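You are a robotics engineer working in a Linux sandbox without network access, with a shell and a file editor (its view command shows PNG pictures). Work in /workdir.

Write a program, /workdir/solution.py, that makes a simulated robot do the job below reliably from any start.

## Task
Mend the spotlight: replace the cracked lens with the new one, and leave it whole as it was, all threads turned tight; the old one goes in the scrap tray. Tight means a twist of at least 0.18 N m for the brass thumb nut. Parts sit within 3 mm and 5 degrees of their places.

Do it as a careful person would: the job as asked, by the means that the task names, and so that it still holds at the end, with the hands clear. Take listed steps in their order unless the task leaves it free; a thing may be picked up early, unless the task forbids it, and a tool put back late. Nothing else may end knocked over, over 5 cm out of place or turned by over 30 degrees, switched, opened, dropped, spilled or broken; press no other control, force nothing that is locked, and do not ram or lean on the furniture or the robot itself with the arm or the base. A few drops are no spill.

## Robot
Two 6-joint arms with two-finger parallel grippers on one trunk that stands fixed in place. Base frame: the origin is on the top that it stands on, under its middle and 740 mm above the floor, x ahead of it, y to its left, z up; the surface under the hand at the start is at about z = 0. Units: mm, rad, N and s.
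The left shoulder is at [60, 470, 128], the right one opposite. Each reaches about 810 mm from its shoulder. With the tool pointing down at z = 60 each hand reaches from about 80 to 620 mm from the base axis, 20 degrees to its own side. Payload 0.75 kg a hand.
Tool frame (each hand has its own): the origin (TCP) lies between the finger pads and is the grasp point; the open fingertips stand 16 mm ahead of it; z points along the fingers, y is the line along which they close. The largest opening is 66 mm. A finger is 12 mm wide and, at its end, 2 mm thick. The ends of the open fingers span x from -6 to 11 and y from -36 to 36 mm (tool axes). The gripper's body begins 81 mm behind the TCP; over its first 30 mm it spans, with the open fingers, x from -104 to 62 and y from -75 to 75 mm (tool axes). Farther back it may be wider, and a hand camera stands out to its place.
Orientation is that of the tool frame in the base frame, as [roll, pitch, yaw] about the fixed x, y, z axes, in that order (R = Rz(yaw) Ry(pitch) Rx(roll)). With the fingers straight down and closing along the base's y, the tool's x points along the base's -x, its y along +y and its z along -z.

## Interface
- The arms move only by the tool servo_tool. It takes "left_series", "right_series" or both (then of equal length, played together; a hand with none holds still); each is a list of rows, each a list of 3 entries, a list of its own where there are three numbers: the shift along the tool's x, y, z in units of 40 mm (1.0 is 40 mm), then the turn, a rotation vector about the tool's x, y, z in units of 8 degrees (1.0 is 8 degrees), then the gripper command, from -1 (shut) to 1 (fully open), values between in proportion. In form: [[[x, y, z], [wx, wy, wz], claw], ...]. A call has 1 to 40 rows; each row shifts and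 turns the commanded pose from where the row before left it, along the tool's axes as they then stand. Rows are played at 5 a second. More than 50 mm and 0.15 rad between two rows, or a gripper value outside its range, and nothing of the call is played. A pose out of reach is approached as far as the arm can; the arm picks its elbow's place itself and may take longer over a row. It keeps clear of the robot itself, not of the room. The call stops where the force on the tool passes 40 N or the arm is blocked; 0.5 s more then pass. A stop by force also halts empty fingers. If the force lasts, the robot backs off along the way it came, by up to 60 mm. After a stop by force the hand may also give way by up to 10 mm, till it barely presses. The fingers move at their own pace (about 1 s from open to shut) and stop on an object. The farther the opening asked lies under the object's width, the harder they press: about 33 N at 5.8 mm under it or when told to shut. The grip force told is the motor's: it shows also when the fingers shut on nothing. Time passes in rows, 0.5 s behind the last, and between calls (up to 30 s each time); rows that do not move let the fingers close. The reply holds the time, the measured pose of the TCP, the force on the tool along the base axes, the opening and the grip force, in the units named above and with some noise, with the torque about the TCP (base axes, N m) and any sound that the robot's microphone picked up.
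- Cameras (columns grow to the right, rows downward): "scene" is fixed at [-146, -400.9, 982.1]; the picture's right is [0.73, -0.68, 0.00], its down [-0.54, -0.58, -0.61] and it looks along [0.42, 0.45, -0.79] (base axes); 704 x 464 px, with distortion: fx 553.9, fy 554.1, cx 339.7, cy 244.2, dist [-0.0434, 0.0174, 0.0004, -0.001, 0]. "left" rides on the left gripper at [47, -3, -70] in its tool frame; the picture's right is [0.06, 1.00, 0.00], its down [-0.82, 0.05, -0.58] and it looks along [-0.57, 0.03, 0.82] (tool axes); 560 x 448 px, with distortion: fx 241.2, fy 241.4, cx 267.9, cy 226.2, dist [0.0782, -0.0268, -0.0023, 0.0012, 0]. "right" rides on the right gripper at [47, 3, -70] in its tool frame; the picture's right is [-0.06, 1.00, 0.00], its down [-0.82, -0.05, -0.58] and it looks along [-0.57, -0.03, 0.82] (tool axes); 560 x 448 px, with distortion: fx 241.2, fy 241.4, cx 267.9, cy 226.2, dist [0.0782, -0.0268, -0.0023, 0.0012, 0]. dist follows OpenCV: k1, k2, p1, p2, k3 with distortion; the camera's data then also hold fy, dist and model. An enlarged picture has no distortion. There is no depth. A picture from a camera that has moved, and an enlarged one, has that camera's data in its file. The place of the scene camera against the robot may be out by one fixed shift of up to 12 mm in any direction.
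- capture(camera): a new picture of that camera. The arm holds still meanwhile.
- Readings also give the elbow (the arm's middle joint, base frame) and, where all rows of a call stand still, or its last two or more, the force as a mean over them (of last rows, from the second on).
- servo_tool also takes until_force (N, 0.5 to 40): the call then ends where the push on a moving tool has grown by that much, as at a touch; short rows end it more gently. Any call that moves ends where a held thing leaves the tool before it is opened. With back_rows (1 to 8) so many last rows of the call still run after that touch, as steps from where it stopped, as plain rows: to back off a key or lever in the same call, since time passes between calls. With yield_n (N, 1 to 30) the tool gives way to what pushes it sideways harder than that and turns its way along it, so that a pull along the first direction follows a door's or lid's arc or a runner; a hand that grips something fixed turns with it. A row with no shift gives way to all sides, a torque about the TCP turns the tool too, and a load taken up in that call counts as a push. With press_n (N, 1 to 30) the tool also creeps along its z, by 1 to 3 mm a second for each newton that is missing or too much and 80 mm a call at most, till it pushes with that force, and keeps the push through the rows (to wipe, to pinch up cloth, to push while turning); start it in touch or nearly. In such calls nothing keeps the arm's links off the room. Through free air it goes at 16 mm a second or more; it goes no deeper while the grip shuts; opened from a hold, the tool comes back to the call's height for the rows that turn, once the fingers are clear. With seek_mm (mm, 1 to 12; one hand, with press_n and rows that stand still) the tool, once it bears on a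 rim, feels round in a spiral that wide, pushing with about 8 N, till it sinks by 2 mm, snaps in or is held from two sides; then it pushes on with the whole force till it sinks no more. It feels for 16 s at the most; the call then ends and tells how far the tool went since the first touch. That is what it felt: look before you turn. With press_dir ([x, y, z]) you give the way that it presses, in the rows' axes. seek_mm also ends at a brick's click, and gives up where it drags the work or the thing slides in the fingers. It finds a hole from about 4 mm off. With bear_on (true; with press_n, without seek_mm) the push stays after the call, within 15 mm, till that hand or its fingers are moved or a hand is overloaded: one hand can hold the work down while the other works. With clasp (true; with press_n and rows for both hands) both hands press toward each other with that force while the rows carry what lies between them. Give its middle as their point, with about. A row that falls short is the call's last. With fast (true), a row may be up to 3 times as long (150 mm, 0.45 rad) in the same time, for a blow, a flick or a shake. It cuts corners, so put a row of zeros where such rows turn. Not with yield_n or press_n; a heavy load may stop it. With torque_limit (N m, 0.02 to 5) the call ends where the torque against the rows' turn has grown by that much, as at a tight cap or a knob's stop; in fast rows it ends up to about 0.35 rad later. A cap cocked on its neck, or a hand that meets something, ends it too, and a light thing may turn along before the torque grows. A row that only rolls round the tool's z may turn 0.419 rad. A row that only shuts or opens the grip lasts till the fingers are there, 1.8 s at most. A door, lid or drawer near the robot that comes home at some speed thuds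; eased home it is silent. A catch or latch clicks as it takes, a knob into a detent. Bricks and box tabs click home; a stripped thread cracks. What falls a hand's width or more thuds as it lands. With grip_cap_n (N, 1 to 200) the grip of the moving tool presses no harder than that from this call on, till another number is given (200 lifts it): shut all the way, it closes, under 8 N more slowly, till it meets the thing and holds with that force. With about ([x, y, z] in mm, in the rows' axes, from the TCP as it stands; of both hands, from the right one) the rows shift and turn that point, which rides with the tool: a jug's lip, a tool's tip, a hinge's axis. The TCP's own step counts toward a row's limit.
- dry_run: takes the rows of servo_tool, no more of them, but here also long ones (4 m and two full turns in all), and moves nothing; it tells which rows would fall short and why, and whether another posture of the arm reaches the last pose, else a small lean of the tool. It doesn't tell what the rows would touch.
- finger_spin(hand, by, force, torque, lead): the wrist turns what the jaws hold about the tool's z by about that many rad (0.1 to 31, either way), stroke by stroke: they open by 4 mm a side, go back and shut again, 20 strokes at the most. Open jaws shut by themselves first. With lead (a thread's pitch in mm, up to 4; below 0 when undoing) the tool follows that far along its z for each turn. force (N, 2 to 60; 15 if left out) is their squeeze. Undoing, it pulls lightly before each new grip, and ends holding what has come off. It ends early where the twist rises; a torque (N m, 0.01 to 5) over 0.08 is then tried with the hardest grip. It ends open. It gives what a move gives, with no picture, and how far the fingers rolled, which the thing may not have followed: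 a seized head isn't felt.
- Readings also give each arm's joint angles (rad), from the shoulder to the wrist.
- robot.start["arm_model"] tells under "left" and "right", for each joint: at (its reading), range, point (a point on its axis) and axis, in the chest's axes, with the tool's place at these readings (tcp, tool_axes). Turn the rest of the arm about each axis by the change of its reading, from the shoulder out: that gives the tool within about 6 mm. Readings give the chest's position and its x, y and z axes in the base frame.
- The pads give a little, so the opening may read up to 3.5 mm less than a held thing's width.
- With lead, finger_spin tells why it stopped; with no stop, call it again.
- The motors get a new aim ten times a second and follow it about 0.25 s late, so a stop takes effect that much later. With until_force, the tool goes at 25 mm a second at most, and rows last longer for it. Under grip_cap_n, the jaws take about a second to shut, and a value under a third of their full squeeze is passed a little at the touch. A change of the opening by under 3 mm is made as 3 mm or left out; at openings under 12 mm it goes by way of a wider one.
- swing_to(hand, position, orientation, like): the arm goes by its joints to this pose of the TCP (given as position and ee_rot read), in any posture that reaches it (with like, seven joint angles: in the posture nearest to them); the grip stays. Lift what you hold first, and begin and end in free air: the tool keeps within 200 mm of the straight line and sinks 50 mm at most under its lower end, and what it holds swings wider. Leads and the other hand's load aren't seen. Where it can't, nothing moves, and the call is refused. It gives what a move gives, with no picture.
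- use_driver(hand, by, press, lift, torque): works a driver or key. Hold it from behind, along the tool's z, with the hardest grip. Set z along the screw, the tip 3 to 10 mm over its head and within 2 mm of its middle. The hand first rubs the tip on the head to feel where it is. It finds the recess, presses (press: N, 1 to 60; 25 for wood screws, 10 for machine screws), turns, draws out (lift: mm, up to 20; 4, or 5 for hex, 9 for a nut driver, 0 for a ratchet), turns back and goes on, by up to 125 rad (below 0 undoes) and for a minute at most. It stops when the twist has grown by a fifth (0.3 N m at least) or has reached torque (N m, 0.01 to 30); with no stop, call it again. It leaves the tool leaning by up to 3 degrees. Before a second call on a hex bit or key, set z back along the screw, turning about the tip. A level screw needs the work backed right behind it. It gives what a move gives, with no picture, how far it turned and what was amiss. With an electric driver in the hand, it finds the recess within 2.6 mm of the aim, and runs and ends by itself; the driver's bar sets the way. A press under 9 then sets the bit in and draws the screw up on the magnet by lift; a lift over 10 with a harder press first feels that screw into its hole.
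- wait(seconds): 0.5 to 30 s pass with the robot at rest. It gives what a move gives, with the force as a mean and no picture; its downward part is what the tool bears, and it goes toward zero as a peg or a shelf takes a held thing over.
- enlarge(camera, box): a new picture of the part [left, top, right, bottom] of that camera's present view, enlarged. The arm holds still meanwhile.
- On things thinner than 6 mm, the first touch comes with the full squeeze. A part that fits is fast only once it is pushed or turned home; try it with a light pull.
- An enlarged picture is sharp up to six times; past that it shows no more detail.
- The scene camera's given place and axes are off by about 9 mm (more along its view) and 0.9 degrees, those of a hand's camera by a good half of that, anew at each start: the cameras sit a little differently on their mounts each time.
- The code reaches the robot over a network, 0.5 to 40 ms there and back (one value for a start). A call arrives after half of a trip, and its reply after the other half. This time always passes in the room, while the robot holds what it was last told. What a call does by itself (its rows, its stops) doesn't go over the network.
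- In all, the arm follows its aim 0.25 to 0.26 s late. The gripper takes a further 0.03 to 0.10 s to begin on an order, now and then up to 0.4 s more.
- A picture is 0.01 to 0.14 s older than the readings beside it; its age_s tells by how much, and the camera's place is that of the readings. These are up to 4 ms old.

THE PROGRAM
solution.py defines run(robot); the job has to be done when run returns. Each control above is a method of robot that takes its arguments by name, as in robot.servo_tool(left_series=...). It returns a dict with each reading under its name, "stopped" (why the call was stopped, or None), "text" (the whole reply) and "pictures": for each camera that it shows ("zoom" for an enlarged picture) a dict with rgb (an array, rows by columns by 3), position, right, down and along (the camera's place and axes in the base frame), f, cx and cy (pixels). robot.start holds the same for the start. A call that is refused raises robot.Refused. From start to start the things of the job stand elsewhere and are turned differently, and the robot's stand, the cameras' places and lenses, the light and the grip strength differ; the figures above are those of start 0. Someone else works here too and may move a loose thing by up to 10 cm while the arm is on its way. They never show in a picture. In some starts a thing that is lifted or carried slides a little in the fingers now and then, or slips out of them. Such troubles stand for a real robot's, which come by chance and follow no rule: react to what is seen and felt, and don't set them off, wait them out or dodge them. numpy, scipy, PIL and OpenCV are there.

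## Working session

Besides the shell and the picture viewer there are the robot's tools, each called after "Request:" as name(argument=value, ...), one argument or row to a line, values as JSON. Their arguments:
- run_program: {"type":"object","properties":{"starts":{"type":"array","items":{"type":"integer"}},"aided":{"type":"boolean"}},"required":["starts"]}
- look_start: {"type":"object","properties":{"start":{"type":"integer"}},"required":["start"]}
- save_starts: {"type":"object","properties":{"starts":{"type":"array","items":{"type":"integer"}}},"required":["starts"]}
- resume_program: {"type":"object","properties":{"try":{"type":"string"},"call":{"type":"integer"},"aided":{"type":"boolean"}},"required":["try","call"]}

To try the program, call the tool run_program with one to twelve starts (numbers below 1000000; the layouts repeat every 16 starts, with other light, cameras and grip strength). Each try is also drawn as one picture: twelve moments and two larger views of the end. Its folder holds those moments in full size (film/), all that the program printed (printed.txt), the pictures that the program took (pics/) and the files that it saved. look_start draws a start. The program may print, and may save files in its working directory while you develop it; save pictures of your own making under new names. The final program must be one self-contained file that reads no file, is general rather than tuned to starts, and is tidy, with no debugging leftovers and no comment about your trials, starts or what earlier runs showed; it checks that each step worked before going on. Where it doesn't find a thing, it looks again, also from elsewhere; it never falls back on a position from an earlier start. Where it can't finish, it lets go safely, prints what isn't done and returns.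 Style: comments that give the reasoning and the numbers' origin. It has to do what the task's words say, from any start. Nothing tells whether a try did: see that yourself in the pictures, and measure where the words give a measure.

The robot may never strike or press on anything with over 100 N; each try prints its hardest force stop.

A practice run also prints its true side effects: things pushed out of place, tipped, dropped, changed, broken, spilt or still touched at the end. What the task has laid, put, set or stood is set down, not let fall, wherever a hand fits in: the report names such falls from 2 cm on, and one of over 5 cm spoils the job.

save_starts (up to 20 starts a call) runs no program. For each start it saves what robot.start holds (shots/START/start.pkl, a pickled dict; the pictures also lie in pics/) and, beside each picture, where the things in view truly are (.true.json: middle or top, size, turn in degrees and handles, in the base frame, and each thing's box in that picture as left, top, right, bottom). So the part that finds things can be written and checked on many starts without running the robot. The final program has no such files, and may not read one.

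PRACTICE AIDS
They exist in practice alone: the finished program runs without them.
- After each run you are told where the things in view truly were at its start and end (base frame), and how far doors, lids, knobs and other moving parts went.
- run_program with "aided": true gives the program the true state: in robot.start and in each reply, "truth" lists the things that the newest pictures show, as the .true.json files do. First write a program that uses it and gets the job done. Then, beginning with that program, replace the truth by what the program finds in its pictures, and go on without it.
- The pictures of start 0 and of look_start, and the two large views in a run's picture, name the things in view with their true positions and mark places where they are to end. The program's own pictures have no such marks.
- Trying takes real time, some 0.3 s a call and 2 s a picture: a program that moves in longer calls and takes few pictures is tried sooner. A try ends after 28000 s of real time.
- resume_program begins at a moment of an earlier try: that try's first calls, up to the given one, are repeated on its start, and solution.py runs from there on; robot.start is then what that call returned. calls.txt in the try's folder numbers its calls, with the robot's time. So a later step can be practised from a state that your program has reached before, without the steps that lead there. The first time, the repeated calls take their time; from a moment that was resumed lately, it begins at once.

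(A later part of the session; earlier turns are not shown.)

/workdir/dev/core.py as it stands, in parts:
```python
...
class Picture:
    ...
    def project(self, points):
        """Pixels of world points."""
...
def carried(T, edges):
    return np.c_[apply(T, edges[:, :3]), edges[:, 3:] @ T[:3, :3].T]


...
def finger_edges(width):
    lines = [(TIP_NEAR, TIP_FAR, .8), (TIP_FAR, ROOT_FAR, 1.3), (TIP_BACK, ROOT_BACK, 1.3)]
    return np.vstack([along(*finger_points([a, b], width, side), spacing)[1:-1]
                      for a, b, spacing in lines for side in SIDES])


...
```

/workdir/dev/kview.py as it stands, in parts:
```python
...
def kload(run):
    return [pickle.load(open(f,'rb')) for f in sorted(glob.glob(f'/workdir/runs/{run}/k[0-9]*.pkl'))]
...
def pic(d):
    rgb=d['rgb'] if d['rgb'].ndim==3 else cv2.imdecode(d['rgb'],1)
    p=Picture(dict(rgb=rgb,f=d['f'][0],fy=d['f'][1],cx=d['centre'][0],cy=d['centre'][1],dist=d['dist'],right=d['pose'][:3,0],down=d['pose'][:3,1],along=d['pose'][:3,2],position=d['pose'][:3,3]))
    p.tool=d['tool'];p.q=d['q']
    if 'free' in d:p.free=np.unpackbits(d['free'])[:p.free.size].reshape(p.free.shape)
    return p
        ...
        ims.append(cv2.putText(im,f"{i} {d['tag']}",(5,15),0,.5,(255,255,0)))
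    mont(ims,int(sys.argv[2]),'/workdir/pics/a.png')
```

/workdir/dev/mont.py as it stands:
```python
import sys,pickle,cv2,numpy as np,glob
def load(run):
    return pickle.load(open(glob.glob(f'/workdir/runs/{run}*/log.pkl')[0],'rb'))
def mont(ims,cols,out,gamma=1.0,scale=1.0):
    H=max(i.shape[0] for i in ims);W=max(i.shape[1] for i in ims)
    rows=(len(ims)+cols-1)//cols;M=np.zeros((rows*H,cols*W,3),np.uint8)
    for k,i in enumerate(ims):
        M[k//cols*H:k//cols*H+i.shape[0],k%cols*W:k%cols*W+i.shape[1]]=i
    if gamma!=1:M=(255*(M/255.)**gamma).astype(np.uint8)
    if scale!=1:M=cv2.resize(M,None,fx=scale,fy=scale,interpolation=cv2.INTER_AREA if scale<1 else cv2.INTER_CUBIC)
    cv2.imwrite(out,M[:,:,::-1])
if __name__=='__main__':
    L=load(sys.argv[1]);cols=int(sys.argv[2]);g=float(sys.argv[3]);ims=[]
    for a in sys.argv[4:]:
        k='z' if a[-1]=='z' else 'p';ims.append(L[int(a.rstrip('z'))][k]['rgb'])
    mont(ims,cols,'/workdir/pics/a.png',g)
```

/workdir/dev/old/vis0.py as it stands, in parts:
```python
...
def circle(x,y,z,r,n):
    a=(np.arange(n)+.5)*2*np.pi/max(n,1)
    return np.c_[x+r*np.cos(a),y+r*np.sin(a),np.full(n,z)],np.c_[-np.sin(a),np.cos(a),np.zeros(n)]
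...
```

Request:
run_program(
  starts=[17,19,20,22,23,24,25,27,28,29,30,31],
)

```text
start 17: the program ran to its end; ended at 410 s after 254 calls; force stops 0; side effects: none; picture: runs/025_start17/film.png
truly, at the start (base frame, mm): new lens middle [295.0, 115.0, 9.0], turned -91.0 degrees; lens retainer middle [290.0, -80.0, 137.0], turned -90.0 degrees; light shade middle [290.0, -80.0, 174.0], turned -90.0 degrees; brass thumb nut middle [290.0, -20.0, 160.0], turned -90.0 degrees; brass thumb nut middle [290.0, -140.0, 160.0], turned -90.0 degrees; cracked lens middle [290.0, -80.0, 134.0], turned -90.0 degrees; scrap tray top [466.0, -253.0, 4.0], turned -115.0 degrees; scrap tray middle [466.0, -253.0, 15.0], turned -115.0 degrees
truly, at the end (base frame, mm): new lens middle [146.0, 36.0, 9.0], turned -139.0 degrees; lens retainer middle [290.0, -79.0, 137.0], turned -90.0 degrees; light shade middle [301.0, -291.0, 39.0], turned 118.0 degrees; brass thumb nut middle [158.0, -229.0, 9.0], turned -148.0 degrees; brass thumb nut middle [203.0, -276.0, 9.0], turned 154.0 degrees; cracked lens middle [290.0, -80.0, 134.0], turned -90.0 degrees; scrap tray top [466.0, -253.0, 4.0], turned -115.0 degrees; stopwatch middle [160.0, 340.0, 9.0], turned -78.0 degrees; scrap tray middle [466.0, -253.0, 15.0], turned -115.0 degrees
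Trying again: the shade has left the fingers.
Stopped: neither hand can get at the shade. Not done: take the shade off; take the retainer off; put the cracked lens in the scrap tray; put the new lens in its place; put the retainer in its place; put the shade in its place; put the right nut on and tighten it; put the left nut on and tighten it.

start 19: the program ran to its end; ended at 964 s after 607 calls; force stops 0; side effects: none; picture: runs/025_start19/film.png
truly, at the start (base frame, mm): new lens middle [144.0, -21.0, 9.0], turned -130.0 degrees; lens retainer middle [290.0, -80.0, 137.0], turned -90.0 degrees; light shade middle [290.0, -80.0, 174.0], turned -90.0 degrees; brass thumb nut middle [290.0, -20.0, 160.0], turned -90.0 degrees; brass thumb nut middle [290.0, -140.0, 160.0], turned -90.0 degrees; cracked lens middle [290.0, -80.0, 134.0], turned -90.0 degrees; scrap tray top [247.0, -292.0, 4.0], turned -96.0 degrees; scrap tray middle [247.0, -292.0, 15.0], turned -96.0 degrees; leaflet middle [461.0, 282.0, 133.0], turned -94.0 degrees; stopwatch middle [160.0, 340.0, 9.0], turned -78.0 degrees
truly, at the end (base frame, mm): new lens middle [290.0, -80.0, 134.0], turned 154.0 degrees; lens retainer middle [289.0, -80.0, 137.0], turned -90.0 degrees; light shade middle [290.0, -79.0, 174.0], turned -90.0 degrees; brass thumb nut middle [290.0, -20.0, 161.0], turned 122.0 degrees; brass thumb nut middle [290.0, -140.0, 161.0], turned -103.0 degrees; cracked lens middle [245.0, -293.0, 13.0], turned -96.0 degrees; scrap tray top [247.0, -292.0, 4.0], turned -96.0 degrees; scrap tray middle [247.0, -292.0, 15.0], turned -96.0 degrees; leaflet middle [461.0, 282.0, 133.0], turned -94.0 degrees; stopwatch middle [160.0, 340.0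, 9.0], turned -78.0 degrees; small carton middle [640.0, -340.0, 30.0], turned -84.0 degrees
Trying again: the fingers missed the cracked lens.
Trying again: the right nut binds before it is down.
The spotlight is mended.

start 20: the program ran to its end; ended at 26 s after 19 calls; force stops 0; side effects: none; picture: runs/025_start20/film.png
truly, at the start (base frame, mm): new lens middle [168.0, 29.0, 9.0], turned 120.0 degrees; lens retainer middle [290.0, -80.0, 137.0], turned -90.0 degrees; light shade middle [290.0, -80.0, 174.0], turned -90.0 degrees; brass thumb nut middle [290.0, -20.0, 160.0], turned -90.0 degrees; brass thumb nut middle [290.0, -140.0, 160.0], turned -90.0 degrees; cracked lens middle [290.0, -80.0, 134.0], turned -90.0 degrees; scrap tray top [386.0, -383.0, 4.0], turned -103.0 degrees; leaflet middle [497.0, 292.0, 133.0], turned -110.0 degrees; stopwatch middle [160.0, 340.0, 9.0], turned -78.0 degrees; scrap tray middle [386.0, -383.0, 15.0], turned -103.0 degrees
truly, at the end (base frame, mm): new lens middle [168.0, 29.0, 9.0], turned 120.0 degrees; lens retainer middle [290.0, -80.0, 137.0], turned -90.0 degrees; light shade middle [290.0, -80.0, 174.0], turned -90.0 degrees; brass thumb nut middle [290.0, -20.0, 160.0], turned -90.0 degrees; brass thumb nut middle [290.0, -140.0, 160.0], turned -90.0 degrees; cracked lens middle [290.0, -80.0, 134.0], turned -90.0 degrees; scrap tray top [386.0, -383.0, 4.0], turned -103.0 degrees; leaflet middle [497.0, 292.0, 133.0], turned -110.0 degrees; stopwatch middle [160.0, 340.0, 9.0], turned -78.0 degrees; scrap tray middle [386.0, -383.0, 15.0], turned -103.0 degrees
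Stopped: the right hand's camera doesn't show the fingers. Not done: bring the new lens within reach; take the right nut off; take the left nut off; take the shade off; take the retainer off; put the cracked lens in the scrap tray; put the new lens in its place; put the retainer in its place; put the shade in its place; put the right nut on and tighten it; put the left nut on and tighten it.

start 22: the program ran to its end; ended at 884 s after 556 calls; force stops 0; side effects: none; picture: runs/025_start22/film.png
truly, at the start (base frame, mm): new lens middle [175.0, -58.0, 9.0], turned 95.0 degrees; lens retainer middle [290.0, -80.0, 137.0], turned -90.0 degrees; light shade middle [290.0, -80.0, 174.0], turned -90.0 degrees; brass thumb nut middle [290.0, -20.0, 160.0], turned -90.0 degrees; brass thumb nut middle [290.0, -140.0, 160.0], turned -90.0 degrees; cracked lens middle [290.0, -80.0, 134.0], turned -90.0 degrees; scrap tray top [377.0, -350.0, 4.0], turned -95.0 degrees; scrap tray middle [377.0, -350.0, 15.0], turned -95.0 degrees; stopwatch middle [160.0, 340.0, 9.0], turned -78.0 degrees
truly, at the end (base frame, mm): new lens middle [290.0, -80.0, 134.0], turned 78.0 degrees; lens retainer middle [289.0, -80.0, 137.0], turned -90.0 degrees; light shade middle [290.0, -81.0, 174.0], turned -90.0 degrees; brass thumb nut middle [290.0, -20.0, 161.0], turned 77.0 degrees; brass thumb nut middle [290.0, -140.0, 161.0], turned 133.0 degrees; cracked lens middle [375.0, -349.0, 13.0], turned -95.0 degrees; scrap tray top [377.0, -350.0, 4.0], turned -95.0 degrees; scrap tray middle [377.0, -350.0, 15.0], turned -95.0 degrees; stopwatch middle [160.0, 340.0, 9.0], turned -78.0 degrees
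The spotlight is mended.

start 23: the program ran to its end; ended at 398 s after 244 calls; force stops 0; side effects: none; picture: runs/025_start23/film.png
truly, at the start (base frame, mm): new lens middle [168.0, -59.0, 9.0], turned 176.0 degrees; lens retainer middle [290.0, -80.0, 137.0], turned -90.0 degrees; light shade middle [290.0, -80.0, 174.0], turned -90.0 degrees; brass thumb nut middle [290.0, -20.0, 160.0], turned -90.0 degrees; brass thumb nut middle [290.0, -140.0, 160.0], turned -90.0 degrees; cracked lens middle [290.0, -80.0, 134.0], turned -90.0 degrees; scrap tray top [303.0, -338.0, 4.0], turned -119.0 degrees; scrap tray middle [303.0, -338.0, 15.0], turned -119.0 degrees; stopwatch middle [160.0, 340.0, 9.0], turned -78.0 degrees; leaflet middle [482.0, 243.0, 133.0], turned -94.0 degrees
truly, at the end (base frame, mm): new lens middle [168.0, -59.0, 9.0], turned 176.0 degrees; lens retainer middle [431.0, -203.0, 12.0], turned -155.0 degrees; light shade middle [131.0, -142.0, 26.0], turned -20.0 degrees; brass thumb nut middle [130.0, -231.0, 9.0], turned 137.0 degrees; brass thumb nut middle [189.0, -263.0, 9.0], turned 138.0 degrees; cracked lens middle [303.0, -337.0, 13.0], turned -121.0 degrees; scrap tray top [303.0, -338.0, 4.0], turned -119.0 degrees; scrap tray middle [303.0, -338.0, 15.0], turned -119.0 degrees; stopwatch middle [160.0, 340.0, 9.0], turned -78.0 degrees; leaflet middle [482.0, 243.0, 133.0], turned -94.0 degrees
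Stopped: the left hand's camera doesn't show the fingers. Not done: put the new lens in its place; put the retainer in its place; put the shade in its place; put the right nut on and tighten it; put the left nut on and tighten it.

start 24: the program ran to its end; ended at 861 s after 551 calls; force stops 0; side effects: none; picture: runs/025_start24/film.png
truly, at the start (base frame, mm): new lens middle [286.0, 87.0, 9.0], turned -161.0 degrees; lens retainer middle [290.0, -80.0, 137.0], turned -90.0 degrees; light shade middle [290.0, -80.0, 174.0], turned -90.0 degrees; brass thumb nut middle [290.0, -20.0, 160.0], turned -90.0 degrees; brass thumb nut middle [290.0, -140.0, 160.0], turned -90.0 degrees; cracked lens middle [290.0, -80.0, 134.0], turned -90.0 degrees; scrap tray top [387.0, -330.0, 4.0], turned -74.0 degrees; scrap tray middle [387.0, -330.0, 15.0], turned -74.0 degrees; stopwatch middle [160.0, 340.0, 9.0], turned -78.0 degrees; leaflet middle [564.0, 208.0, 133.0], turned -96.0 degrees
truly, at the end (base frame, mm): new lens middle [290.0, -81.0, 134.0], turned -58.0 degrees; lens retainer middle [290.0, -80.0, 137.0], turned -90.0 degrees; light shade middle [289.0, -79.0, 174.0], turned -90.0 degrees; brass thumb nut middle [290.0, -20.0, 161.0], turned 76.0 degrees; brass thumb nut middle [290.0, -140.0, 161.0], turned 119.0 degrees; cracked lens middle [388.0, -329.0, 13.0], turned -75.0 degrees; scrap tray top [387.0, -330.0, 4.0], turned -74.0 degrees; scrap tray middle [387.0, -330.0, 15.0], turned -74.0 degrees; stopwatch middle [160.0, 340.0, 9.0], turned -78.0 degrees
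The spotlight is mended.

start 25: the program ran to its end; ended at 453 s after 293 calls; force stops 0; side effects: none; picture: runs/025_start25/film.png
truly, at the start (base frame, mm): new lens middle [398.0, -106.0, 9.0], turned 155.0 degrees; lens retainer middle [290.0, -80.0, 137.0], turned -90.0 degrees; light shade middle [290.0, -80.0, 174.0], turned -90.0 degrees; brass thumb nut middle [290.0, -20.0, 160.0], turned -90.0 degrees; brass thumb nut middle [290.0, -140.0, 160.0], turned -90.0 degrees; cracked lens middle [290.0, -80.0, 134.0], turned -90.0 degrees; scrap tray top [489.0, -314.0, 4.0], turned -87.0 degrees; stopwatch middle [160.0, 340.0, 9.0], turned -78.0 degrees; scrap tray middle [489.0, -314.0, 15.0], turned -87.0 degrees; leaflet middle [520.0, 222.0, 133.0], turned -74.0 degrees
truly, at the end (base frame, mm): new lens middle [398.0, -106.0, 9.0], turned 155.0 degrees; lens retainer middle [114.0, -140.0, 12.0], turned -126.0 degrees; light shade middle [277.0, -294.0, 26.0], turned -95.0 degrees; brass thumb nut middle [160.0, -218.0, 9.0], turned -177.0 degrees; brass thumb nut middle [202.0, -280.0, 9.0], turned 151.0 degrees; cracked lens middle [369.0, -352.0, 9.0], turned -100.0 degrees; scrap tray top [489.0, -314.0, 4.0], turned -87.0 degrees; scrap tray middle [489.0, -314.0, 15.0], turned -87.0 degrees; stopwatch middle [160.0, 340.0, 9.0], turned -78.0 degrees; leaflet middle [520.0, 222.0, 133.0], turned -74.0 degrees
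Trying again: the retainer has left the fingers.
Trying again: the right hand has no free way.
Trying again: the right hand has no free way.
Trying again: the right hand has no free way.
Trying again: the right hand has no free way.
Trying again: the right hand has no free way.
Trying again: the right hand has no free way.
Trying again: the right hand has no free way.
Stopped: the right hand has no free way. Not done: put the cracked lens in the scrap tray; put the new lens in its place; put the retainer in its place; put the shade in its place; put the right nut on and tighten it; put the left nut on and tighten it.

start 27: the program ran to its end; ended at 901 s after 579 calls; force stops 0; side effects: none; picture: runs/025_start27/film.png
truly, at the start (base frame, mm): new lens middle [288.0, 76.0, 9.0], turned 167.0 degrees; lens retainer middle [290.0, -80.0, 137.0], turned -90.0 degrees; light shade middle [290.0, -80.0, 174.0], turned -90.0 degrees; brass thumb nut middle [290.0, -20.0, 160.0], turned -90.0 degrees; brass thumb nut middle [290.0, -140.0, 160.0], turned -90.0 degrees; cracked lens middle [290.0, -80.0, 134.0], turned -90.0 degrees; scrap tray top [320.0, -293.0, 4.0], turned -98.0 degrees; scrap tray middle [320.0, -293.0, 15.0], turned -98.0 degrees; stopwatch middle [160.0, 340.0, 9.0], turned -78.0 degrees; leaflet middle [542.0, 238.0, 133.0], turned -85.0 degrees
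truly, at the end (base frame, mm): new lens middle [290.0, -81.0, 134.0], turned 57.0 degrees; lens retainer middle [290.0, -79.0, 137.0], turned -90.0 degrees; light shade middle [291.0, -79.0, 174.0], turned -90.0 degrees; brass thumb nut middle [290.0, -20.0, 161.0], turned 39.0 degrees; brass thumb nut middle [290.0, -140.0, 161.0], turned 62.0 degrees; cracked lens middle [321.0, -294.0, 13.0], turned -96.0 degrees; scrap tray top [320.0, -293.0, 4.0], turned -98.0 degrees; scrap tray middle [320.0, -293.0, 15.0], turned -98.0 degrees; stopwatch middle [160.0, 340.0, 9.0], turned -78.0 degrees; leaflet middle [542.0, 238.0, 133.0], turned -85.0 degrees
Trying again: the new lens is not where it was.
Trying again: the new lens is not where it was.
The spotlight is mended.

start 28: the program ran to its end; ended at 100 s after 66 calls; force stops 0; side effects: none; picture: runs/025_start28/film.png
truly, at the start (base frame, mm): new lens middle [342.0, 68.0, 9.0], turned -11.0 degrees; lens retainer middle [290.0, -80.0, 137.0], turned -90.0 degrees; light shade middle [290.0, -80.0, 174.0], turned -90.0 degrees; brass thumb nut middle [290.0, -20.0, 160.0], turned -90.0 degrees; brass thumb nut middle [290.0, -140.0, 160.0], turned -90.0 degrees; cracked lens middle [290.0, -80.0, 134.0], turned -90.0 degrees; scrap tray top [411.0, -340.0, 4.0], turned -72.0 degrees; stopwatch middle [160.0, 340.0, 9.0], turned -78.0 degrees; scrap tray middle [411.0, -340.0, 15.0], turned -72.0 degrees
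truly, at the end (base frame, mm): new lens middle [342.0, 68.0, 9.0], turned -11.0 degrees; lens retainer middle [290.0, -80.0, 137.0], turned -90.0 degrees; light shade middle [290.0, -80.0, 174.0], turned -90.0 degrees; brass thumb nut middle [290.0, -20.0, 160.0], turned -90.0 degrees; brass thumb nut middle [290.0, -140.0, 160.0], turned -90.0 degrees; cracked lens middle [290.0, -80.0, 134.0], turned -90.0 degrees; scrap tray top [411.0, -340.0, 4.0], turned -72.0 degrees; scrap tray middle [411.0, -340.0, 15.0], turned -72.0 degrees; stopwatch middle [160.0, 340.0, 9.0], turned -78.0 degrees
Stopped: the left hand's camera doesn't show the fingers. Not done: bring the new lens within reach; take the right nut off; take the left nut off; take the shade off; take the retainer off; put the cracked lens in the scrap tray; put the new lens in its place; put the retainer in its place; put the shade in its place; put the right nut on and tighten it; put the left nut on and tighten it.

start 29: the program ran to its end; ended at 25 s after 19 calls; force stops 0; side effects: none; picture: runs/025_start29/film.png
truly, at the start (base frame, mm): new lens middle [238.0, 46.0, 9.0], turned -156.0 degrees; lens retainer middle [290.0, -80.0, 137.0], turned -90.0 degrees; light shade middle [290.0, -80.0, 174.0], turned -90.0 degrees; brass thumb nut middle [290.0, -20.0, 160.0], turned -90.0 degrees; brass thumb nut middle [290.0, -140.0, 160.0], turned -90.0 degrees; cracked lens middle [290.0, -80.0, 134.0], turned -90.0 degrees; scrap tray top [355.0, -311.0, 4.0], turned -123.0 degrees; leaflet middle [508.0, 306.0, 133.0], turned -89.0 degrees; scrap tray middle [355.0, -311.0, 15.0], turned -123.0 degrees; stopwatch middle [160.0, 340.0, 9.0], turned -78.0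 degrees
truly, at the end (base frame, mm): new lens middle [238.0, 46.0, 9.0], turned -156.0 degrees; lens retainer middle [290.0, -80.0, 137.0], turned -90.0 degrees; light shade middle [290.0, -80.0, 174.0], turned -90.0 degrees; brass thumb nut middle [290.0, -20.0, 160.0], turned -90.0 degrees; brass thumb nut middle [290.0, -140.0, 160.0], turned -90.0 degrees; cracked lens middle [290.0, -80.0, 134.0], turned -90.0 degrees; scrap tray top [355.0, -311.0, 4.0], turned -123.0 degrees; leaflet middle [508.0, 306.0, 133.0], turned -89.0 degrees; scrap tray middle [355.0, -311.0, 15.0], turned -123.0 degrees; stopwatch middle [160.0, 340.0, 9.0], turned -78.0 degrees
Stopped: the right hand's camera doesn't show the fingers. Not done: bring the new lens within reach; take the right nut off; take the left nut off; take the shade off; take the retainer off; put the cracked lens in the scrap tray; put the new lens in its place; put the retainer in its place; put the shade in its place; put the right nut on and tighten it; put the left nut on and tighten it.

start 30: the program ran to its end; ended at 788 s after 501 calls; force stops 0; side effects: none; picture: runs/025_start30/film.png
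truly, at the start (base frame, mm): new lens middle [191.0, -4.0, 9.0], turned 142.0 degrees; lens retainer middle [290.0, -80.0, 137.0], turned -90.0 degrees; light shade middle [290.0, -80.0, 174.0], turned -90.0 degrees; brass thumb nut middle [290.0, -20.0, 160.0], turned -90.0 degrees; brass thumb nut middle [290.0, -140.0, 160.0], turned -90.0 degrees; cracked lens middle [290.0, -80.0, 134.0], turned -90.0 degrees; scrap tray top [462.0, -259.0, 4.0], turned -108.0 degrees; stopwatch middle [160.0, 340.0, 9.0], turned -78.0 degrees; scrap tray middle [462.0, -259.0, 15.0], turned -108.0 degrees
truly, at the end (base frame, mm): new lens middle [290.0, -80.0, 134.0], turned -53.0 degrees; lens retainer middle [289.0, -80.0, 137.0], turned -90.0 degrees; light shade middle [289.0, -79.0, 174.0], turned -90.0 degrees; brass thumb nut middle [290.0, -20.0, 161.0], turned 120.0 degrees; brass thumb nut middle [290.0, -140.0, 161.0], turned 104.0 degrees; cracked lens middle [460.0, -259.0, 13.0], turned -105.0 degrees; scrap tray top [462.0, -259.0, 4.0], turned -108.0 degrees; scrap tray middle [462.0, -259.0, 15.0], turned -108.0 degrees; stopwatch middle [160.0, 340.0, 9.0], turned -78.0 degrees
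The spotlight is mended.

start 31: the program ran to its end; ended at 98 s after 63 calls; force stops 0; side effects: none; picture: runs/025_start31/film.png
truly, at the start (base frame, mm): new lens middle [374.0, 43.0, 9.0], turned -86.0 degrees; lens retainer middle [290.0, -80.0, 137.0], turned -90.0 degrees; light shade middle [290.0, -80.0, 174.0], turned -90.0 degrees; brass thumb nut middle [290.0, -20.0, 160.0], turned -90.0 degrees; brass thumb nut middle [290.0, -140.0, 160.0], turned -90.0 degrees; cracked lens middle [290.0, -80.0, 134.0], turned -90.0 degrees; scrap tray top [250.0, -302.0, 4.0], turned -123.0 degrees; scrap tray middle [250.0, -302.0, 15.0], turned -123.0 degrees; stopwatch middle [160.0, 340.0, 9.0], turned -78.0 degrees; leaflet middle [547.0, 313.0, 133.0], turned -91.0 degrees
truly, at the end (base frame, mm): new lens middle [374.0, 43.0, 9.0], turned -86.0 degrees; lens retainer middle [290.0, -80.0, 137.0], turned -90.0 degrees; light shade middle [290.0, -80.0, 174.0], turned -90.0 degrees; brass thumb nut middle [290.0, -20.0, 160.0], turned -90.0 degrees; brass thumb nut middle [290.0, -140.0, 160.0], turned -90.0 degrees; cracked lens middle [290.0, -80.0, 134.0], turned -90.0 degrees; scrap tray top [250.0, -302.0, 4.0], turned -123.0 degrees; scrap tray middle [250.0, -302.0, 15.0], turned -123.0 degrees; stopwatch middle [160.0, 340.0, 9.0], turned -78.0 degrees; leaflet middle [547.0, 313.0, 133.0], turned -91.0 degrees
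Stopped: the left hand's camera doesn't show the fingers. Not done: bring the new lens within reach; take the right nut off; take the left nut off; take the shade off; take the retainer off; put the cracked lens in the scrap tray; put the new lens in its place; put the retainer in its place; put the shade in its place; put the right nut on and tighten it; put the left nut on and tighten it.
```

```bash
cd /workdir/dev; grep -h 'fingers [lr]' /workdir/runs/025_*/log.txt | grep -v pic | cut -c1-100; cat > t35.py <<'E'
from kview import *
ims=[]
for run in('025_start20','025_start29','025_start23','025_start28','025_start31','025_start22'):
    k=[k for k in kload(run) if k['tag']=='fingers'][-1];p=pic(k);p.free[:]=1
    im=(255*(p.rgb/255.)**.6).astype(np.uint8)
    for M,c in((k['S'],(255,0,0)),(np.eye(4),(0,0,255))):
        for u in p.project(carried(M,finger_edges(k['width']))[:,:3]):cv2.circle(im,tuple(np.round(u).astype(int)),1,c,-1)
    ims.append(cv2.putText(im,run,(5,15),0,.5,(255,255,0)))
mont(ims,2,'/workdir/pics/a.png')
E
python3 t35.py
```

```text
[   4    5.1] fingers right fit(0.98 n118) [-5.24 -2.39  0.59 -0.39  0.16  0.06]
[  48   76.5] fingers left fit(0.80 n118) [-0.7   1.12 -1.62  0.14  0.37 -1.9 ]
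[   4    5.1] fingers right fit(0.79 n118) [-3.36 -4.89  1.36  0.71  0.35  2.01]
[   4    5.6] fingers right fit(0.36 n117) [ 4.65  6.74  4.56 -2.83 -0.15 -1.07]
[   7    9.3] fingers right fit(0.43 n116) [ 6.4   6.3   2.56 -1.39  4.37 -0.82]
[  10   14.6] fingers right fit(0.53 n118) [ 7.59 -0.89 -2.22  0.55 -0.07 -1.06]
[  13   18.9] fingers right fit(0.50 n118) [ 3.55 -2.02  2.8   0.43  1.06  2.71]
[   7    9.7] fingers right fit(0.98 n118) [-2.88  4.08  2.92  0.16 -0.13  0.19]
[  50   79.2] fingers left fit(0.99 n118) [ 1.23  4.19 -2.65  0.23 -0.01  0.14]
[  10   14.2] fingers right fit(0.98 n115) [ 7.86  5.04 -1.57 -0.31 -0.12 -0.07]
[ 229  379.1] fingers left fit(0.44 n118) [ 7.14 -1.01 -0.43 -0.04  1.02 -0.58]
[ 232  382.5] fingers left fit(0.46 n118) [ 6.48 -2.5   3.37 -0.52  1.9  -1.9 ]
[ 235  387.4] fingers left fit(0.48 n118) [ 8.08 -1.1   4.3  -0.96  2.34 -0.74]
[ 238  391.7] fingers left fit(0.40 n118) [-4.38 -5.04  1.04  3.54 -2.12  4.4 ]
[   4    5.7] fingers right fit(0.98 n116) [ 6.59 -2.77 -4.6  -0.05 -0.23 -0.17]
[  48   77.5] fingers left fit(0.99 n118) [ 2.19 -1.23 -0.67  1.11 -0.4   0.54]
[   7   10.5] fingers right fit(0.98 n118) [ 1.47 -2.88  0.82 -0.8  -0.19 -0.26]
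[   4    5.6] fingers right fit(0.98 n117) [ 0.21 -6.39 -1.33 -0.13 -0.27 -0.26]
[  48   81.4] fingers left fit(0.98 n118) [-2.38 -1.93  4.24  0.22 -0.68  0.13]
[   4    5.6] fingers right fit(0.99 n118) [-5.58  3.22  0.11 -0.82 -0.42 -0.17]
[  51   80.4] fingers left fit(0.48 n118) [ 6.7  -0.79 -1.54 -0.55 -0.41 -1.35]
[  54   84.0] fingers left fit(0.49 n118) [ 4.57 -6.53  6.41  2.09 -0.61  0.17]
[  57   89.0] fingers left fit(0.45 n118) [ 4.82 -6.2   5.39  1.88 -0.16  0.39]
[  60   93.2] fingers left fit(0.60 n118) [ 7.41 -0.52 -1.23  0.01 -0.62  0.19]
[   4    5.7] fingers right fit(0.48 n118) [-0.65 -5.42  5.65  1.27 -1.28 -1.43]
[   7    9.4] fingers right fit(0.57 n118) [-0.43  2.46  2.21 -0.3   0.01 -0.84]
[  10   14.1] fingers right fit(0.61 n118) [ 2.01  1.38 -2.15 -0.58 -0.5   0.33]
[  13   17.8] fingers right fit(0.33 n118) [ 6.76 -0.52  8.07 -0.34  0.12 -0.38]
[   4    5.9] fingers right fit(0.97 n118) [-4.92  0.9   2.18  0.26  0.21  0.17]
[   4    5.8] fingers right fit(0.99 n118) [-3.67  0.39 -4.24 -0.27 -0.09 -0.28]
[  48   79.0] fingers left fit(0.48 n118) [ 2.86 -4.97  3.64  2.1   0.05  0.94]
[  51   82.6] fingers left fit(0.54 n118) [ 3.52 -4.34  1.78  2.   -0.04  0.92]
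[  54   87.4] fingers left fit(0.47 n118) [ 2.69 -5.44  4.99  2.39 -0.53  0.39]
[  57   91.5] fingers left fit(0.57 n118) [ 4.09  0.92  3.3   0.71 -0.06  0.73]
```

View /workdir/pics/a.png

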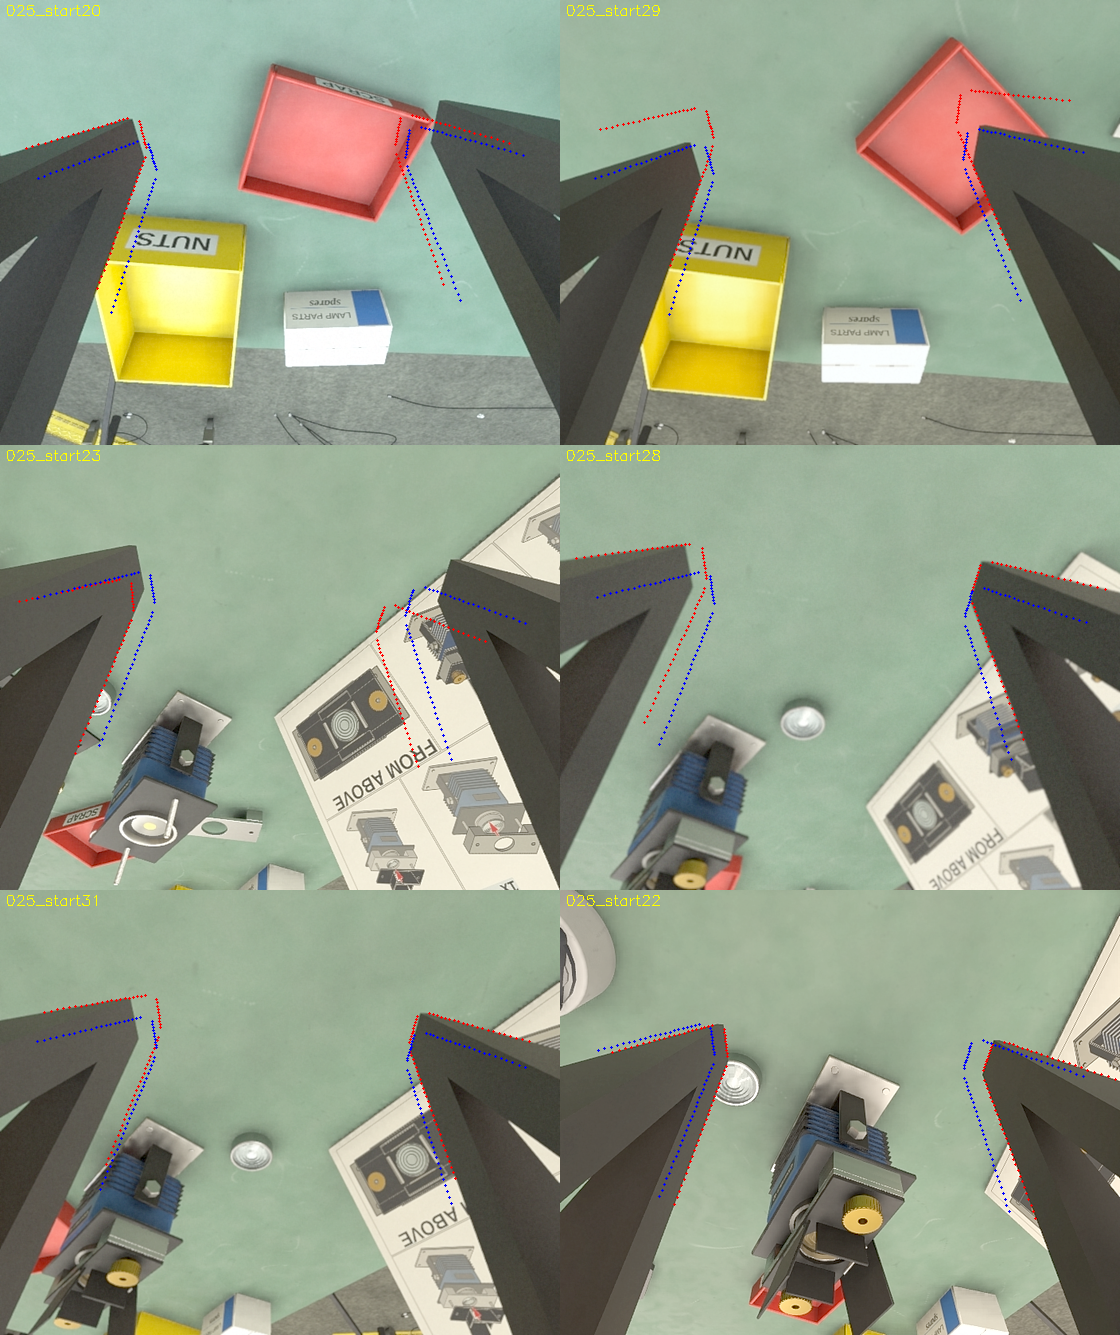

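```bash
cd /workdir/dev; ls; cat build.sh; wc -l src/*.py devtools.py; ls ../runs | tail -20
```

```text
ba2.py
build.sh
core.py
devtools.py
kview.py
lg
mont.py
old
plot.py
src
t20.py
t21.py
t22.py
t23.py
t30.py
t31.py
t31h.py
t32.py
t33.py
t34.py
t35.py
y1.py
y2.py
y3.py
#!/bin/bash
# usage: build.sh [extra dev files]
cd /workdir/dev; cat src/*.py > core.py; cat core.py "$@" > /workdir/solution.py; python3 -m py_compile /workdir/solution.py
  140 src/a_geometry.py
  128 src/b_solids.py
   35 src/c_parts.py
  105 src/d_fit.py
  105 src/d_search.py
   75 src/e_arm.py
  254 src/f_control.py
  140 src/g_room.py
  229 src/h_job.py
  435 src/i_work.py
   50 devtools.py
 1696 total
021_start2
021_start5
021_start6
022_start2
023_start2
024_start0
024_start10
024_start5
025_start17
025_start19
025_start20
025_start22
025_start23
025_start24
025_start25
025_start27
025_start28
025_start29
025_start30
025_start31
```

```bash
cd /workdir/dev; cat src/a_geometry.py src/b_solids.py src/c_parts.py
```

```text
"""Mend the spotlight."""
import itertools

import cv2
import numpy as np
from scipy import ndimage
from scipy.spatial.transform import Rotation

# ---------------------------------------------------------------- poses (4 x 4, mm and rad)

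UP = np.array([0., 0., 1.])
DEG = np.pi / 180


def rot(vector):
    return cv2.Rodrigues(np.asarray(vector, float))[0]


def rotvec(R):
    return Rotation.from_matrix(R).as_rotvec()


def frame(R=np.eye(3), p=(0, 0, 0)):
    T = np.eye(4)
    T[:3, :3], T[:3, 3] = R, p
    return T


def shift(x=0., y=0., z=0.):
    return frame(p=(x, y, z))


def upright(x, y, z=0., yaw=0.):
    return frame(rot(UP * yaw), (x, y, z))


def inv(T):
    return frame(T[:3, :3].T, -T[:3, :3].T @ T[:3, 3])


def apply(T, points):
    return np.asarray(points, float) @ T[:3, :3].T + T[:3, 3]


def gap(A, B):
    """Shift and turn, in the outer frame's axes, that take pose A to pose B."""
    return np.r_[B[:3, 3] - A[:3, 3], rotvec(B[:3, :3] @ A[:3, :3].T)]


def moved(T, step):
    """The inverse of gap: pose T after that shift and turn."""
    return frame(rot(step[3:]) @ T[:3, :3], T[:3, 3] + step[:3])


def yaw_of(T):
    return np.arctan2(T[1, 0] - T[0, 1], T[0, 0] + T[1, 1])


def tilt_of(T):
    """Degrees between a pose's z and the vertical."""
    return np.degrees(np.arccos(np.clip(T[2, 2], -1, 1)))


def lean_of(tool):
    """The turn that takes fingers from straight down to where they point."""
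    axis = np.cross(-UP, tool[:3, 2])
    return axis / np.sinc(np.arccos(np.clip(-tool[2, 2], -1, 1)) / np.pi)


def six(mm, degrees):
    """Spread of a pose: three lengths and three angles."""
    return np.r_[np.broadcast_to(mm, 3), np.broadcast_to(degrees, 3) * DEG]


def wrap(angle, period=2 * np.pi):
    return (angle + period / 2) % period - period / 2


def hand_down(x, y, z, yaw=0.):
    """Tool pose with the fingers straight down; at yaw 0 they close along y."""
    return frame(rot(UP * yaw) @ np.diag([-1., 1., -1.]), (x, y, z))


class Picture:
    """A picture with its lens. Whoever took it corrects pose (the camera's) and sets the rest."""

    def __init__(self, data):
        self.rgb = np.asarray(data['rgb'])
        self.f = np.array([data['f'], data.get('fy', data['f'])])
        self.centre = np.array([data['cx'], data['cy']])
        self.dist = np.asarray(data.get('dist', np.zeros(5)), float)
        self.size = np.array(self.rgb.shape[1::-1])
        u, _, v = np.linalg.svd(np.c_[data['right'], data['down'], data['along']])
        self.pose = frame(u @ v, data['position'])
        self.q = self.tool = self.tint = None
        self.smooth = cv2.GaussianBlur(self.rgb.astype(np.float32), (0, 0), 0.7)
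        self.free = np.ones(self.rgb.shape[:2], np.uint8)    # 0 where the fingers hide the view

    def project(self, points):
        """Pixels of world points."""
        X = apply(inv(self.pose), points)
        x, y = (X[..., i] / np.maximum(X[..., 2], 1e-3) for i in (0, 1))
        k1, k2, p1, p2, k3 = self.dist
        r2 = np.minimum(x * x + y * y, 2.5)      # the polynomial folds back beyond the corners
        g = 1 + r2 * (k1 + r2 * (k2 + r2 * k3))
        return np.stack([x * g + 2 * p1 * x * y + p2 * (r2 + 2 * x * x),
                         y * g + p1 * (r2 + 2 * y * y) + 2 * p2 * x * y], -1) * self.f + self.centre

    def rays(self, pixels):
        """Unit directions, in the world, through pixels."""
        n = (np.asarray(pixels, float).reshape(-1, 1, 2) - self.centre) / self.f
        n = cv2.undistortPoints(n, np.eye(3), self.dist).reshape(-1, 2)
        d = np.c_[n, np.ones(len(n))] @ self.pose[:3, :3].T
        return d / np.linalg.norm(d, axis=1, keepdims=True)

    def on_level(self, pixels, z):
        """World points at height z that show at these pixels."""
        d, eye = self.rays(pixels), self.pose[:3, 3]
        return eye + d * ((z - eye[2]) / np.minimum(d[:, 2], -1e-3))[:, None]

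    def box(self, points, margin):
        """The part of the picture, [left, top, right, bottom], that holds these world points."""
        u = self.project(points)
        low = np.clip(u.min(0) - margin, 0, self.size - 40)
        return [int(v) for v in np.r_[low, np.clip(u.max(0) + margin, low + 40, self.size)]]

    def shows(self, points, margin=3):
        """Which world points fall inside the picture and beside the fingers."""
        u = self.project(points)
        ok = ((u > margin) & (u < self.size - 1 - margin)).all(-1)
        return ok & (apply(inv(self.pose), points)[..., 2] > 10) & (self.at(self.free, u) > 0)

    def at(self, image, pixels):
        i = np.clip(np.round(pixels), 0, self.size - 1).astype(int)
        return image[i[..., 1], i[..., 0]]

    def sample(self, image, points):
        """What an image of the picture's size holds where the world points show."""
        return self.at(image, self.project(points))


# ---------------------------------------------------------------- solids and their edges

def along(a, b, spacing):
    """Points, with their direction, spread over the line from a to b."""
    a, b = np.asarray(a, float), np.asarray(b, float)
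    length = np.linalg.norm(b - a)
    n = int(length / spacing)
    return np.c_[a + ((np.arange(n) + .5) / max(n, 1))[:, None] * (b - a),
                 np.tile((b - a) / length, (n, 1))]


def around(x, y, z, r, spacing):
    """Points, with their direction, spread over a level circle."""
    n = max(12, int(2 * np.pi * r / spacing))
    a = (np.arange(n) + .5) * 2 * np.pi / n
    c, s = np.cos(a), np.sin(a)
    return np.c_[x + r * c, y + r * s, z + 0 * a, -s, c, 0 * a]


def carried(T, edges):
    return np.c_[apply(T, edges[:, :3]), edges[:, 3:] @ T[:3, :3].T]


SKIN = 0.04     # mm that a solid is shrunk by, so that it doesn't hide its own edges


class Block:
    """A box with upright bores (x, y, r). With no spacing it only hides other things."""

    def __init__(self, a, b, bores=(), pose=np.eye(4), spacing=5.):
        self.lo, self.hi = np.minimum(a, b).astype(float), np.maximum(a, b).astype(float)
        self.bores, self.pose = bores, pose
        lines = [np.zeros((0, 6))]
        for axis in range(3 if spacing else 0):
            for corner in ((0, 0), (0, 1), (1, 0), (1, 1)):
                ends = [np.where(np.insert(corner, axis, end), self.hi, self.lo) for end in (0, 1)]
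                lines.append(along(*ends, spacing))
        for x, y, r in bores if spacing else ():
            lines += [around(x, y, z, r, .7 * spacing) for z in (self.lo[2], self.hi[2])]
        self.lines = np.vstack(lines)

    def edges(self, eye):
        return self.lines

    def span(self, eye, rays):
        """Where each ray eye + t * ray enters and leaves."""
        a, b = (self.lo + SKIN - eye) / rays, (self.hi - SKIN - eye) / rays
        return np.minimum(a, b).max(1), np.maximum(a, b).min(1)


class Plate(Block):
    """A dark box with bevelled edges. Of a bevel, the lower edge stands out against what lies
    behind it, and the upper one where the side below it is in view."""

    def __init__(self, a, b, bevel, bores=()):
        super().__init__(a, b, bores, spacing=0)
        self.rims = []
        for axis in (0, 1):
            for way, wall in ((-1, self.lo[axis]), (1, self.hi[axis])):
                def rim(inset, z):
                    ends = np.array([self.lo + 1, self.hi - 1])
                    ends[:, axis], ends[:, 2] = wall - way * inset, z
                    return along(*ends, 4.)
                facing = np.vstack([rim(bevel, self.hi[2]), rim(0, self.lo[2] + bevel)])
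                self.rims.append((axis, way, wall, facing, rim(0, self.hi[2] - bevel)))
        self.lines = np.vstack([self.lines] + [around(x, y, z, r, min(3., r / 2))
                                               for x, y, r in bores for z in (self.lo[2], self.hi[2])])
        self.hi[2] -= bevel

    def edges(self, eye):
        return np.vstack([self.lines] + [facing if way * (eye[axis] - wall) > 0 else far
                                         for axis, way, wall, facing, far in self.rims])


class Tube:
    """An upright cylinder, solid or with a bore."""

    def __init__(self, r, z0, z1, bore=0., pose=np.eye(4), spacing=3.):
        self.r, self.z, self.pose, self.spacing = r, (z0, z1), pose, spacing
        self.bores = [(0, 0, bore)] if bore else []
        self.lines = np.vstack([np.zeros((0, 6))] + [around(0, 0, z, radius, spacing)
                               for z in self.z for radius in (r, bore) if radius and spacing])

    def edges(self, eye):
        distance = np.hypot(eye[0], eye[1])
        if not self.spacing or distance < 1.5 * self.r:
            return self.lines
        flanks = np.arctan2(eye[1], eye[0]) + np.arccos(self.r / distance) * np.array([-1, 1])
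        return np.vstack([self.lines] + [
            along(*[(self.r * np.cos(a), self.r * np.sin(a), z) for z in self.z], self.spacing)
            for a in flanks])

    def span(self, eye, rays):
        a, b = (rays[:, :2] ** 2).sum(1), rays[:, :2] @ eye[:2]
        root = np.sqrt(np.maximum(b * b - a * (eye[:2] @ eye[:2] - (self.r - SKIN) ** 2), 0))
        low, high = (self.z[0] + SKIN - eye[2]) / rays[:, 2], (self.z[1] - SKIN - eye[2]) / rays[:, 2]
        return (np.maximum((-b - root) / a, np.minimum(low, high)),
                np.minimum((-b + root) / a, np.maximum(low, high)))


def hidden(things, eye, points):
    """Which points lie behind one of the things, a list of (solids, pose), as seen from eye."""
    behind = np.zeros(len(points), bool)
    for solids, pose in things:
        for solid in solids:
            back = inv(pose @ solid.pose)
            start = apply(back, eye)
            rays = apply(back, points) - start
            rays[np.abs(rays) < 1e-9] = 1e-9
            enter, leave = solid.span(start, rays)
            leave = np.minimum(leave, 1)
            hit = (enter < leave) & (leave > 0)
            for x, y, r in solid.bores:
                off = [np.hypot(*(start[:2] - (x, y) + t[:, None] * rays[:, :2]).T) for t in (enter, leave)]
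                hit &= np.maximum(*off) > r + 2 * SKIN
            behind |= hit
    return behind


def edges_in_view(picture, things, others=()):
    """World points and directions of the things' edges that the picture should show."""
    eye = picture.pose[:3, 3]
    edges = np.vstack([carried(pose @ solid.pose, solid.edges(apply(inv(pose @ solid.pose), eye)))
                       for solids, pose in things for solid in solids])
    edges = edges[picture.shows(edges[:, :3])]
    return edges[~hidden(list(things) + list(others), eye, edges[:, :3])]


# ---------------------------------------------------------------- the spotlight's parts
# Sizes are measured from pictures. Each part's origin is the middle of its underside, the body's lies
# on the table, and the studs stand on the y axis.

SIDES = (-1, 1)
STUD_Y, STUD_TOP = 60., 164.
DECK_Z, SEAT_TOP, SHADE_Z, NUT_Z = 125., 131., 148., 152.
TRAY_FLOOR = 4.
THREAD_TOP, PITCH = 158., 1.        # above the thread the stud is a plain pilot; M6

BODY = [Plate((-42.5, -75, 116.8), (42.5, 75, DECK_Z), 1.1),
        Block((-39, -84.4, 0), (39, 84.4, 4), spacing=8),       # foot plate
        Block((-40, -54, 10), (40, 54, 117), spacing=0),        # housing
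        Block((-12, -66, 4), (12, 66, 95), spacing=0),          # yoke
        Tube(31, DECK_Z, SEAT_TOP, bore=27.6, spacing=4),       # the lens's seat
        Tube(19.85, DECK_Z, DECK_Z + .1, spacing=6)]            # reflector
for stud in (shift(y=-STUD_Y), shift(y=STUD_Y)):
    BODY += [Tube(3, DECK_Z, STUD_TOP - 2.4, pose=stud, spacing=2),
             Tube(2, STUD_TOP - .01, STUD_TOP, pose=stud, spacing=1)]

LENS = [Tube(26, 1.2, 16.6), Tube(25, 17.8, 17.9, bore=22.9, spacing=4)]      # its rim is bevelled

STUD_HOLES = [(0, side * STUD_Y, 3.95) for side in SIDES]
RETAINER = [Block((-27.75, -73.1, 18), (27.75, 73.1, 23), [(0, 0, 21.05)] + STUD_HOLES, spacing=4)]
RETAINER += [Block((-27.75, side * 47.2, 0), (27.75, side * 73.1, 18)) for side in SIDES]

SHADE = [Plate((-27.9, -73.1, 0), (27.9, 73.1, 4), .25, [(0, 0, 22)] + STUD_HOLES)]
for half in (upright(0, 0), upright(0, 0, 0, np.pi)):       # a long flap, a short one and a hinge pin
    SHADE += [Block((-.95, -28.8, 0), (.95, 28.8, 47.3), pose=half @ frame(rot((0, .249, 0)), (26.1, 0, 6))),
              Block((-19.85, 25.6, 4), (19.85, 28, 29.4), pose=half),
              Tube(.5, -19.7, 19.7, pose=half @ frame(rot((np.pi / 2, 0, 0)), (25.2, 0, 7.25)), spacing=5)]

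NUT = [Tube(13, 16.8, 16.9, bore=3.33), Tube(13, 6.4, 16.8, spacing=0),
       Tube(13.3, 6.3, 6.4, spacing=6), Tube(8, 0, 6.3)]        # top, head, ends of the knurl, foot
```

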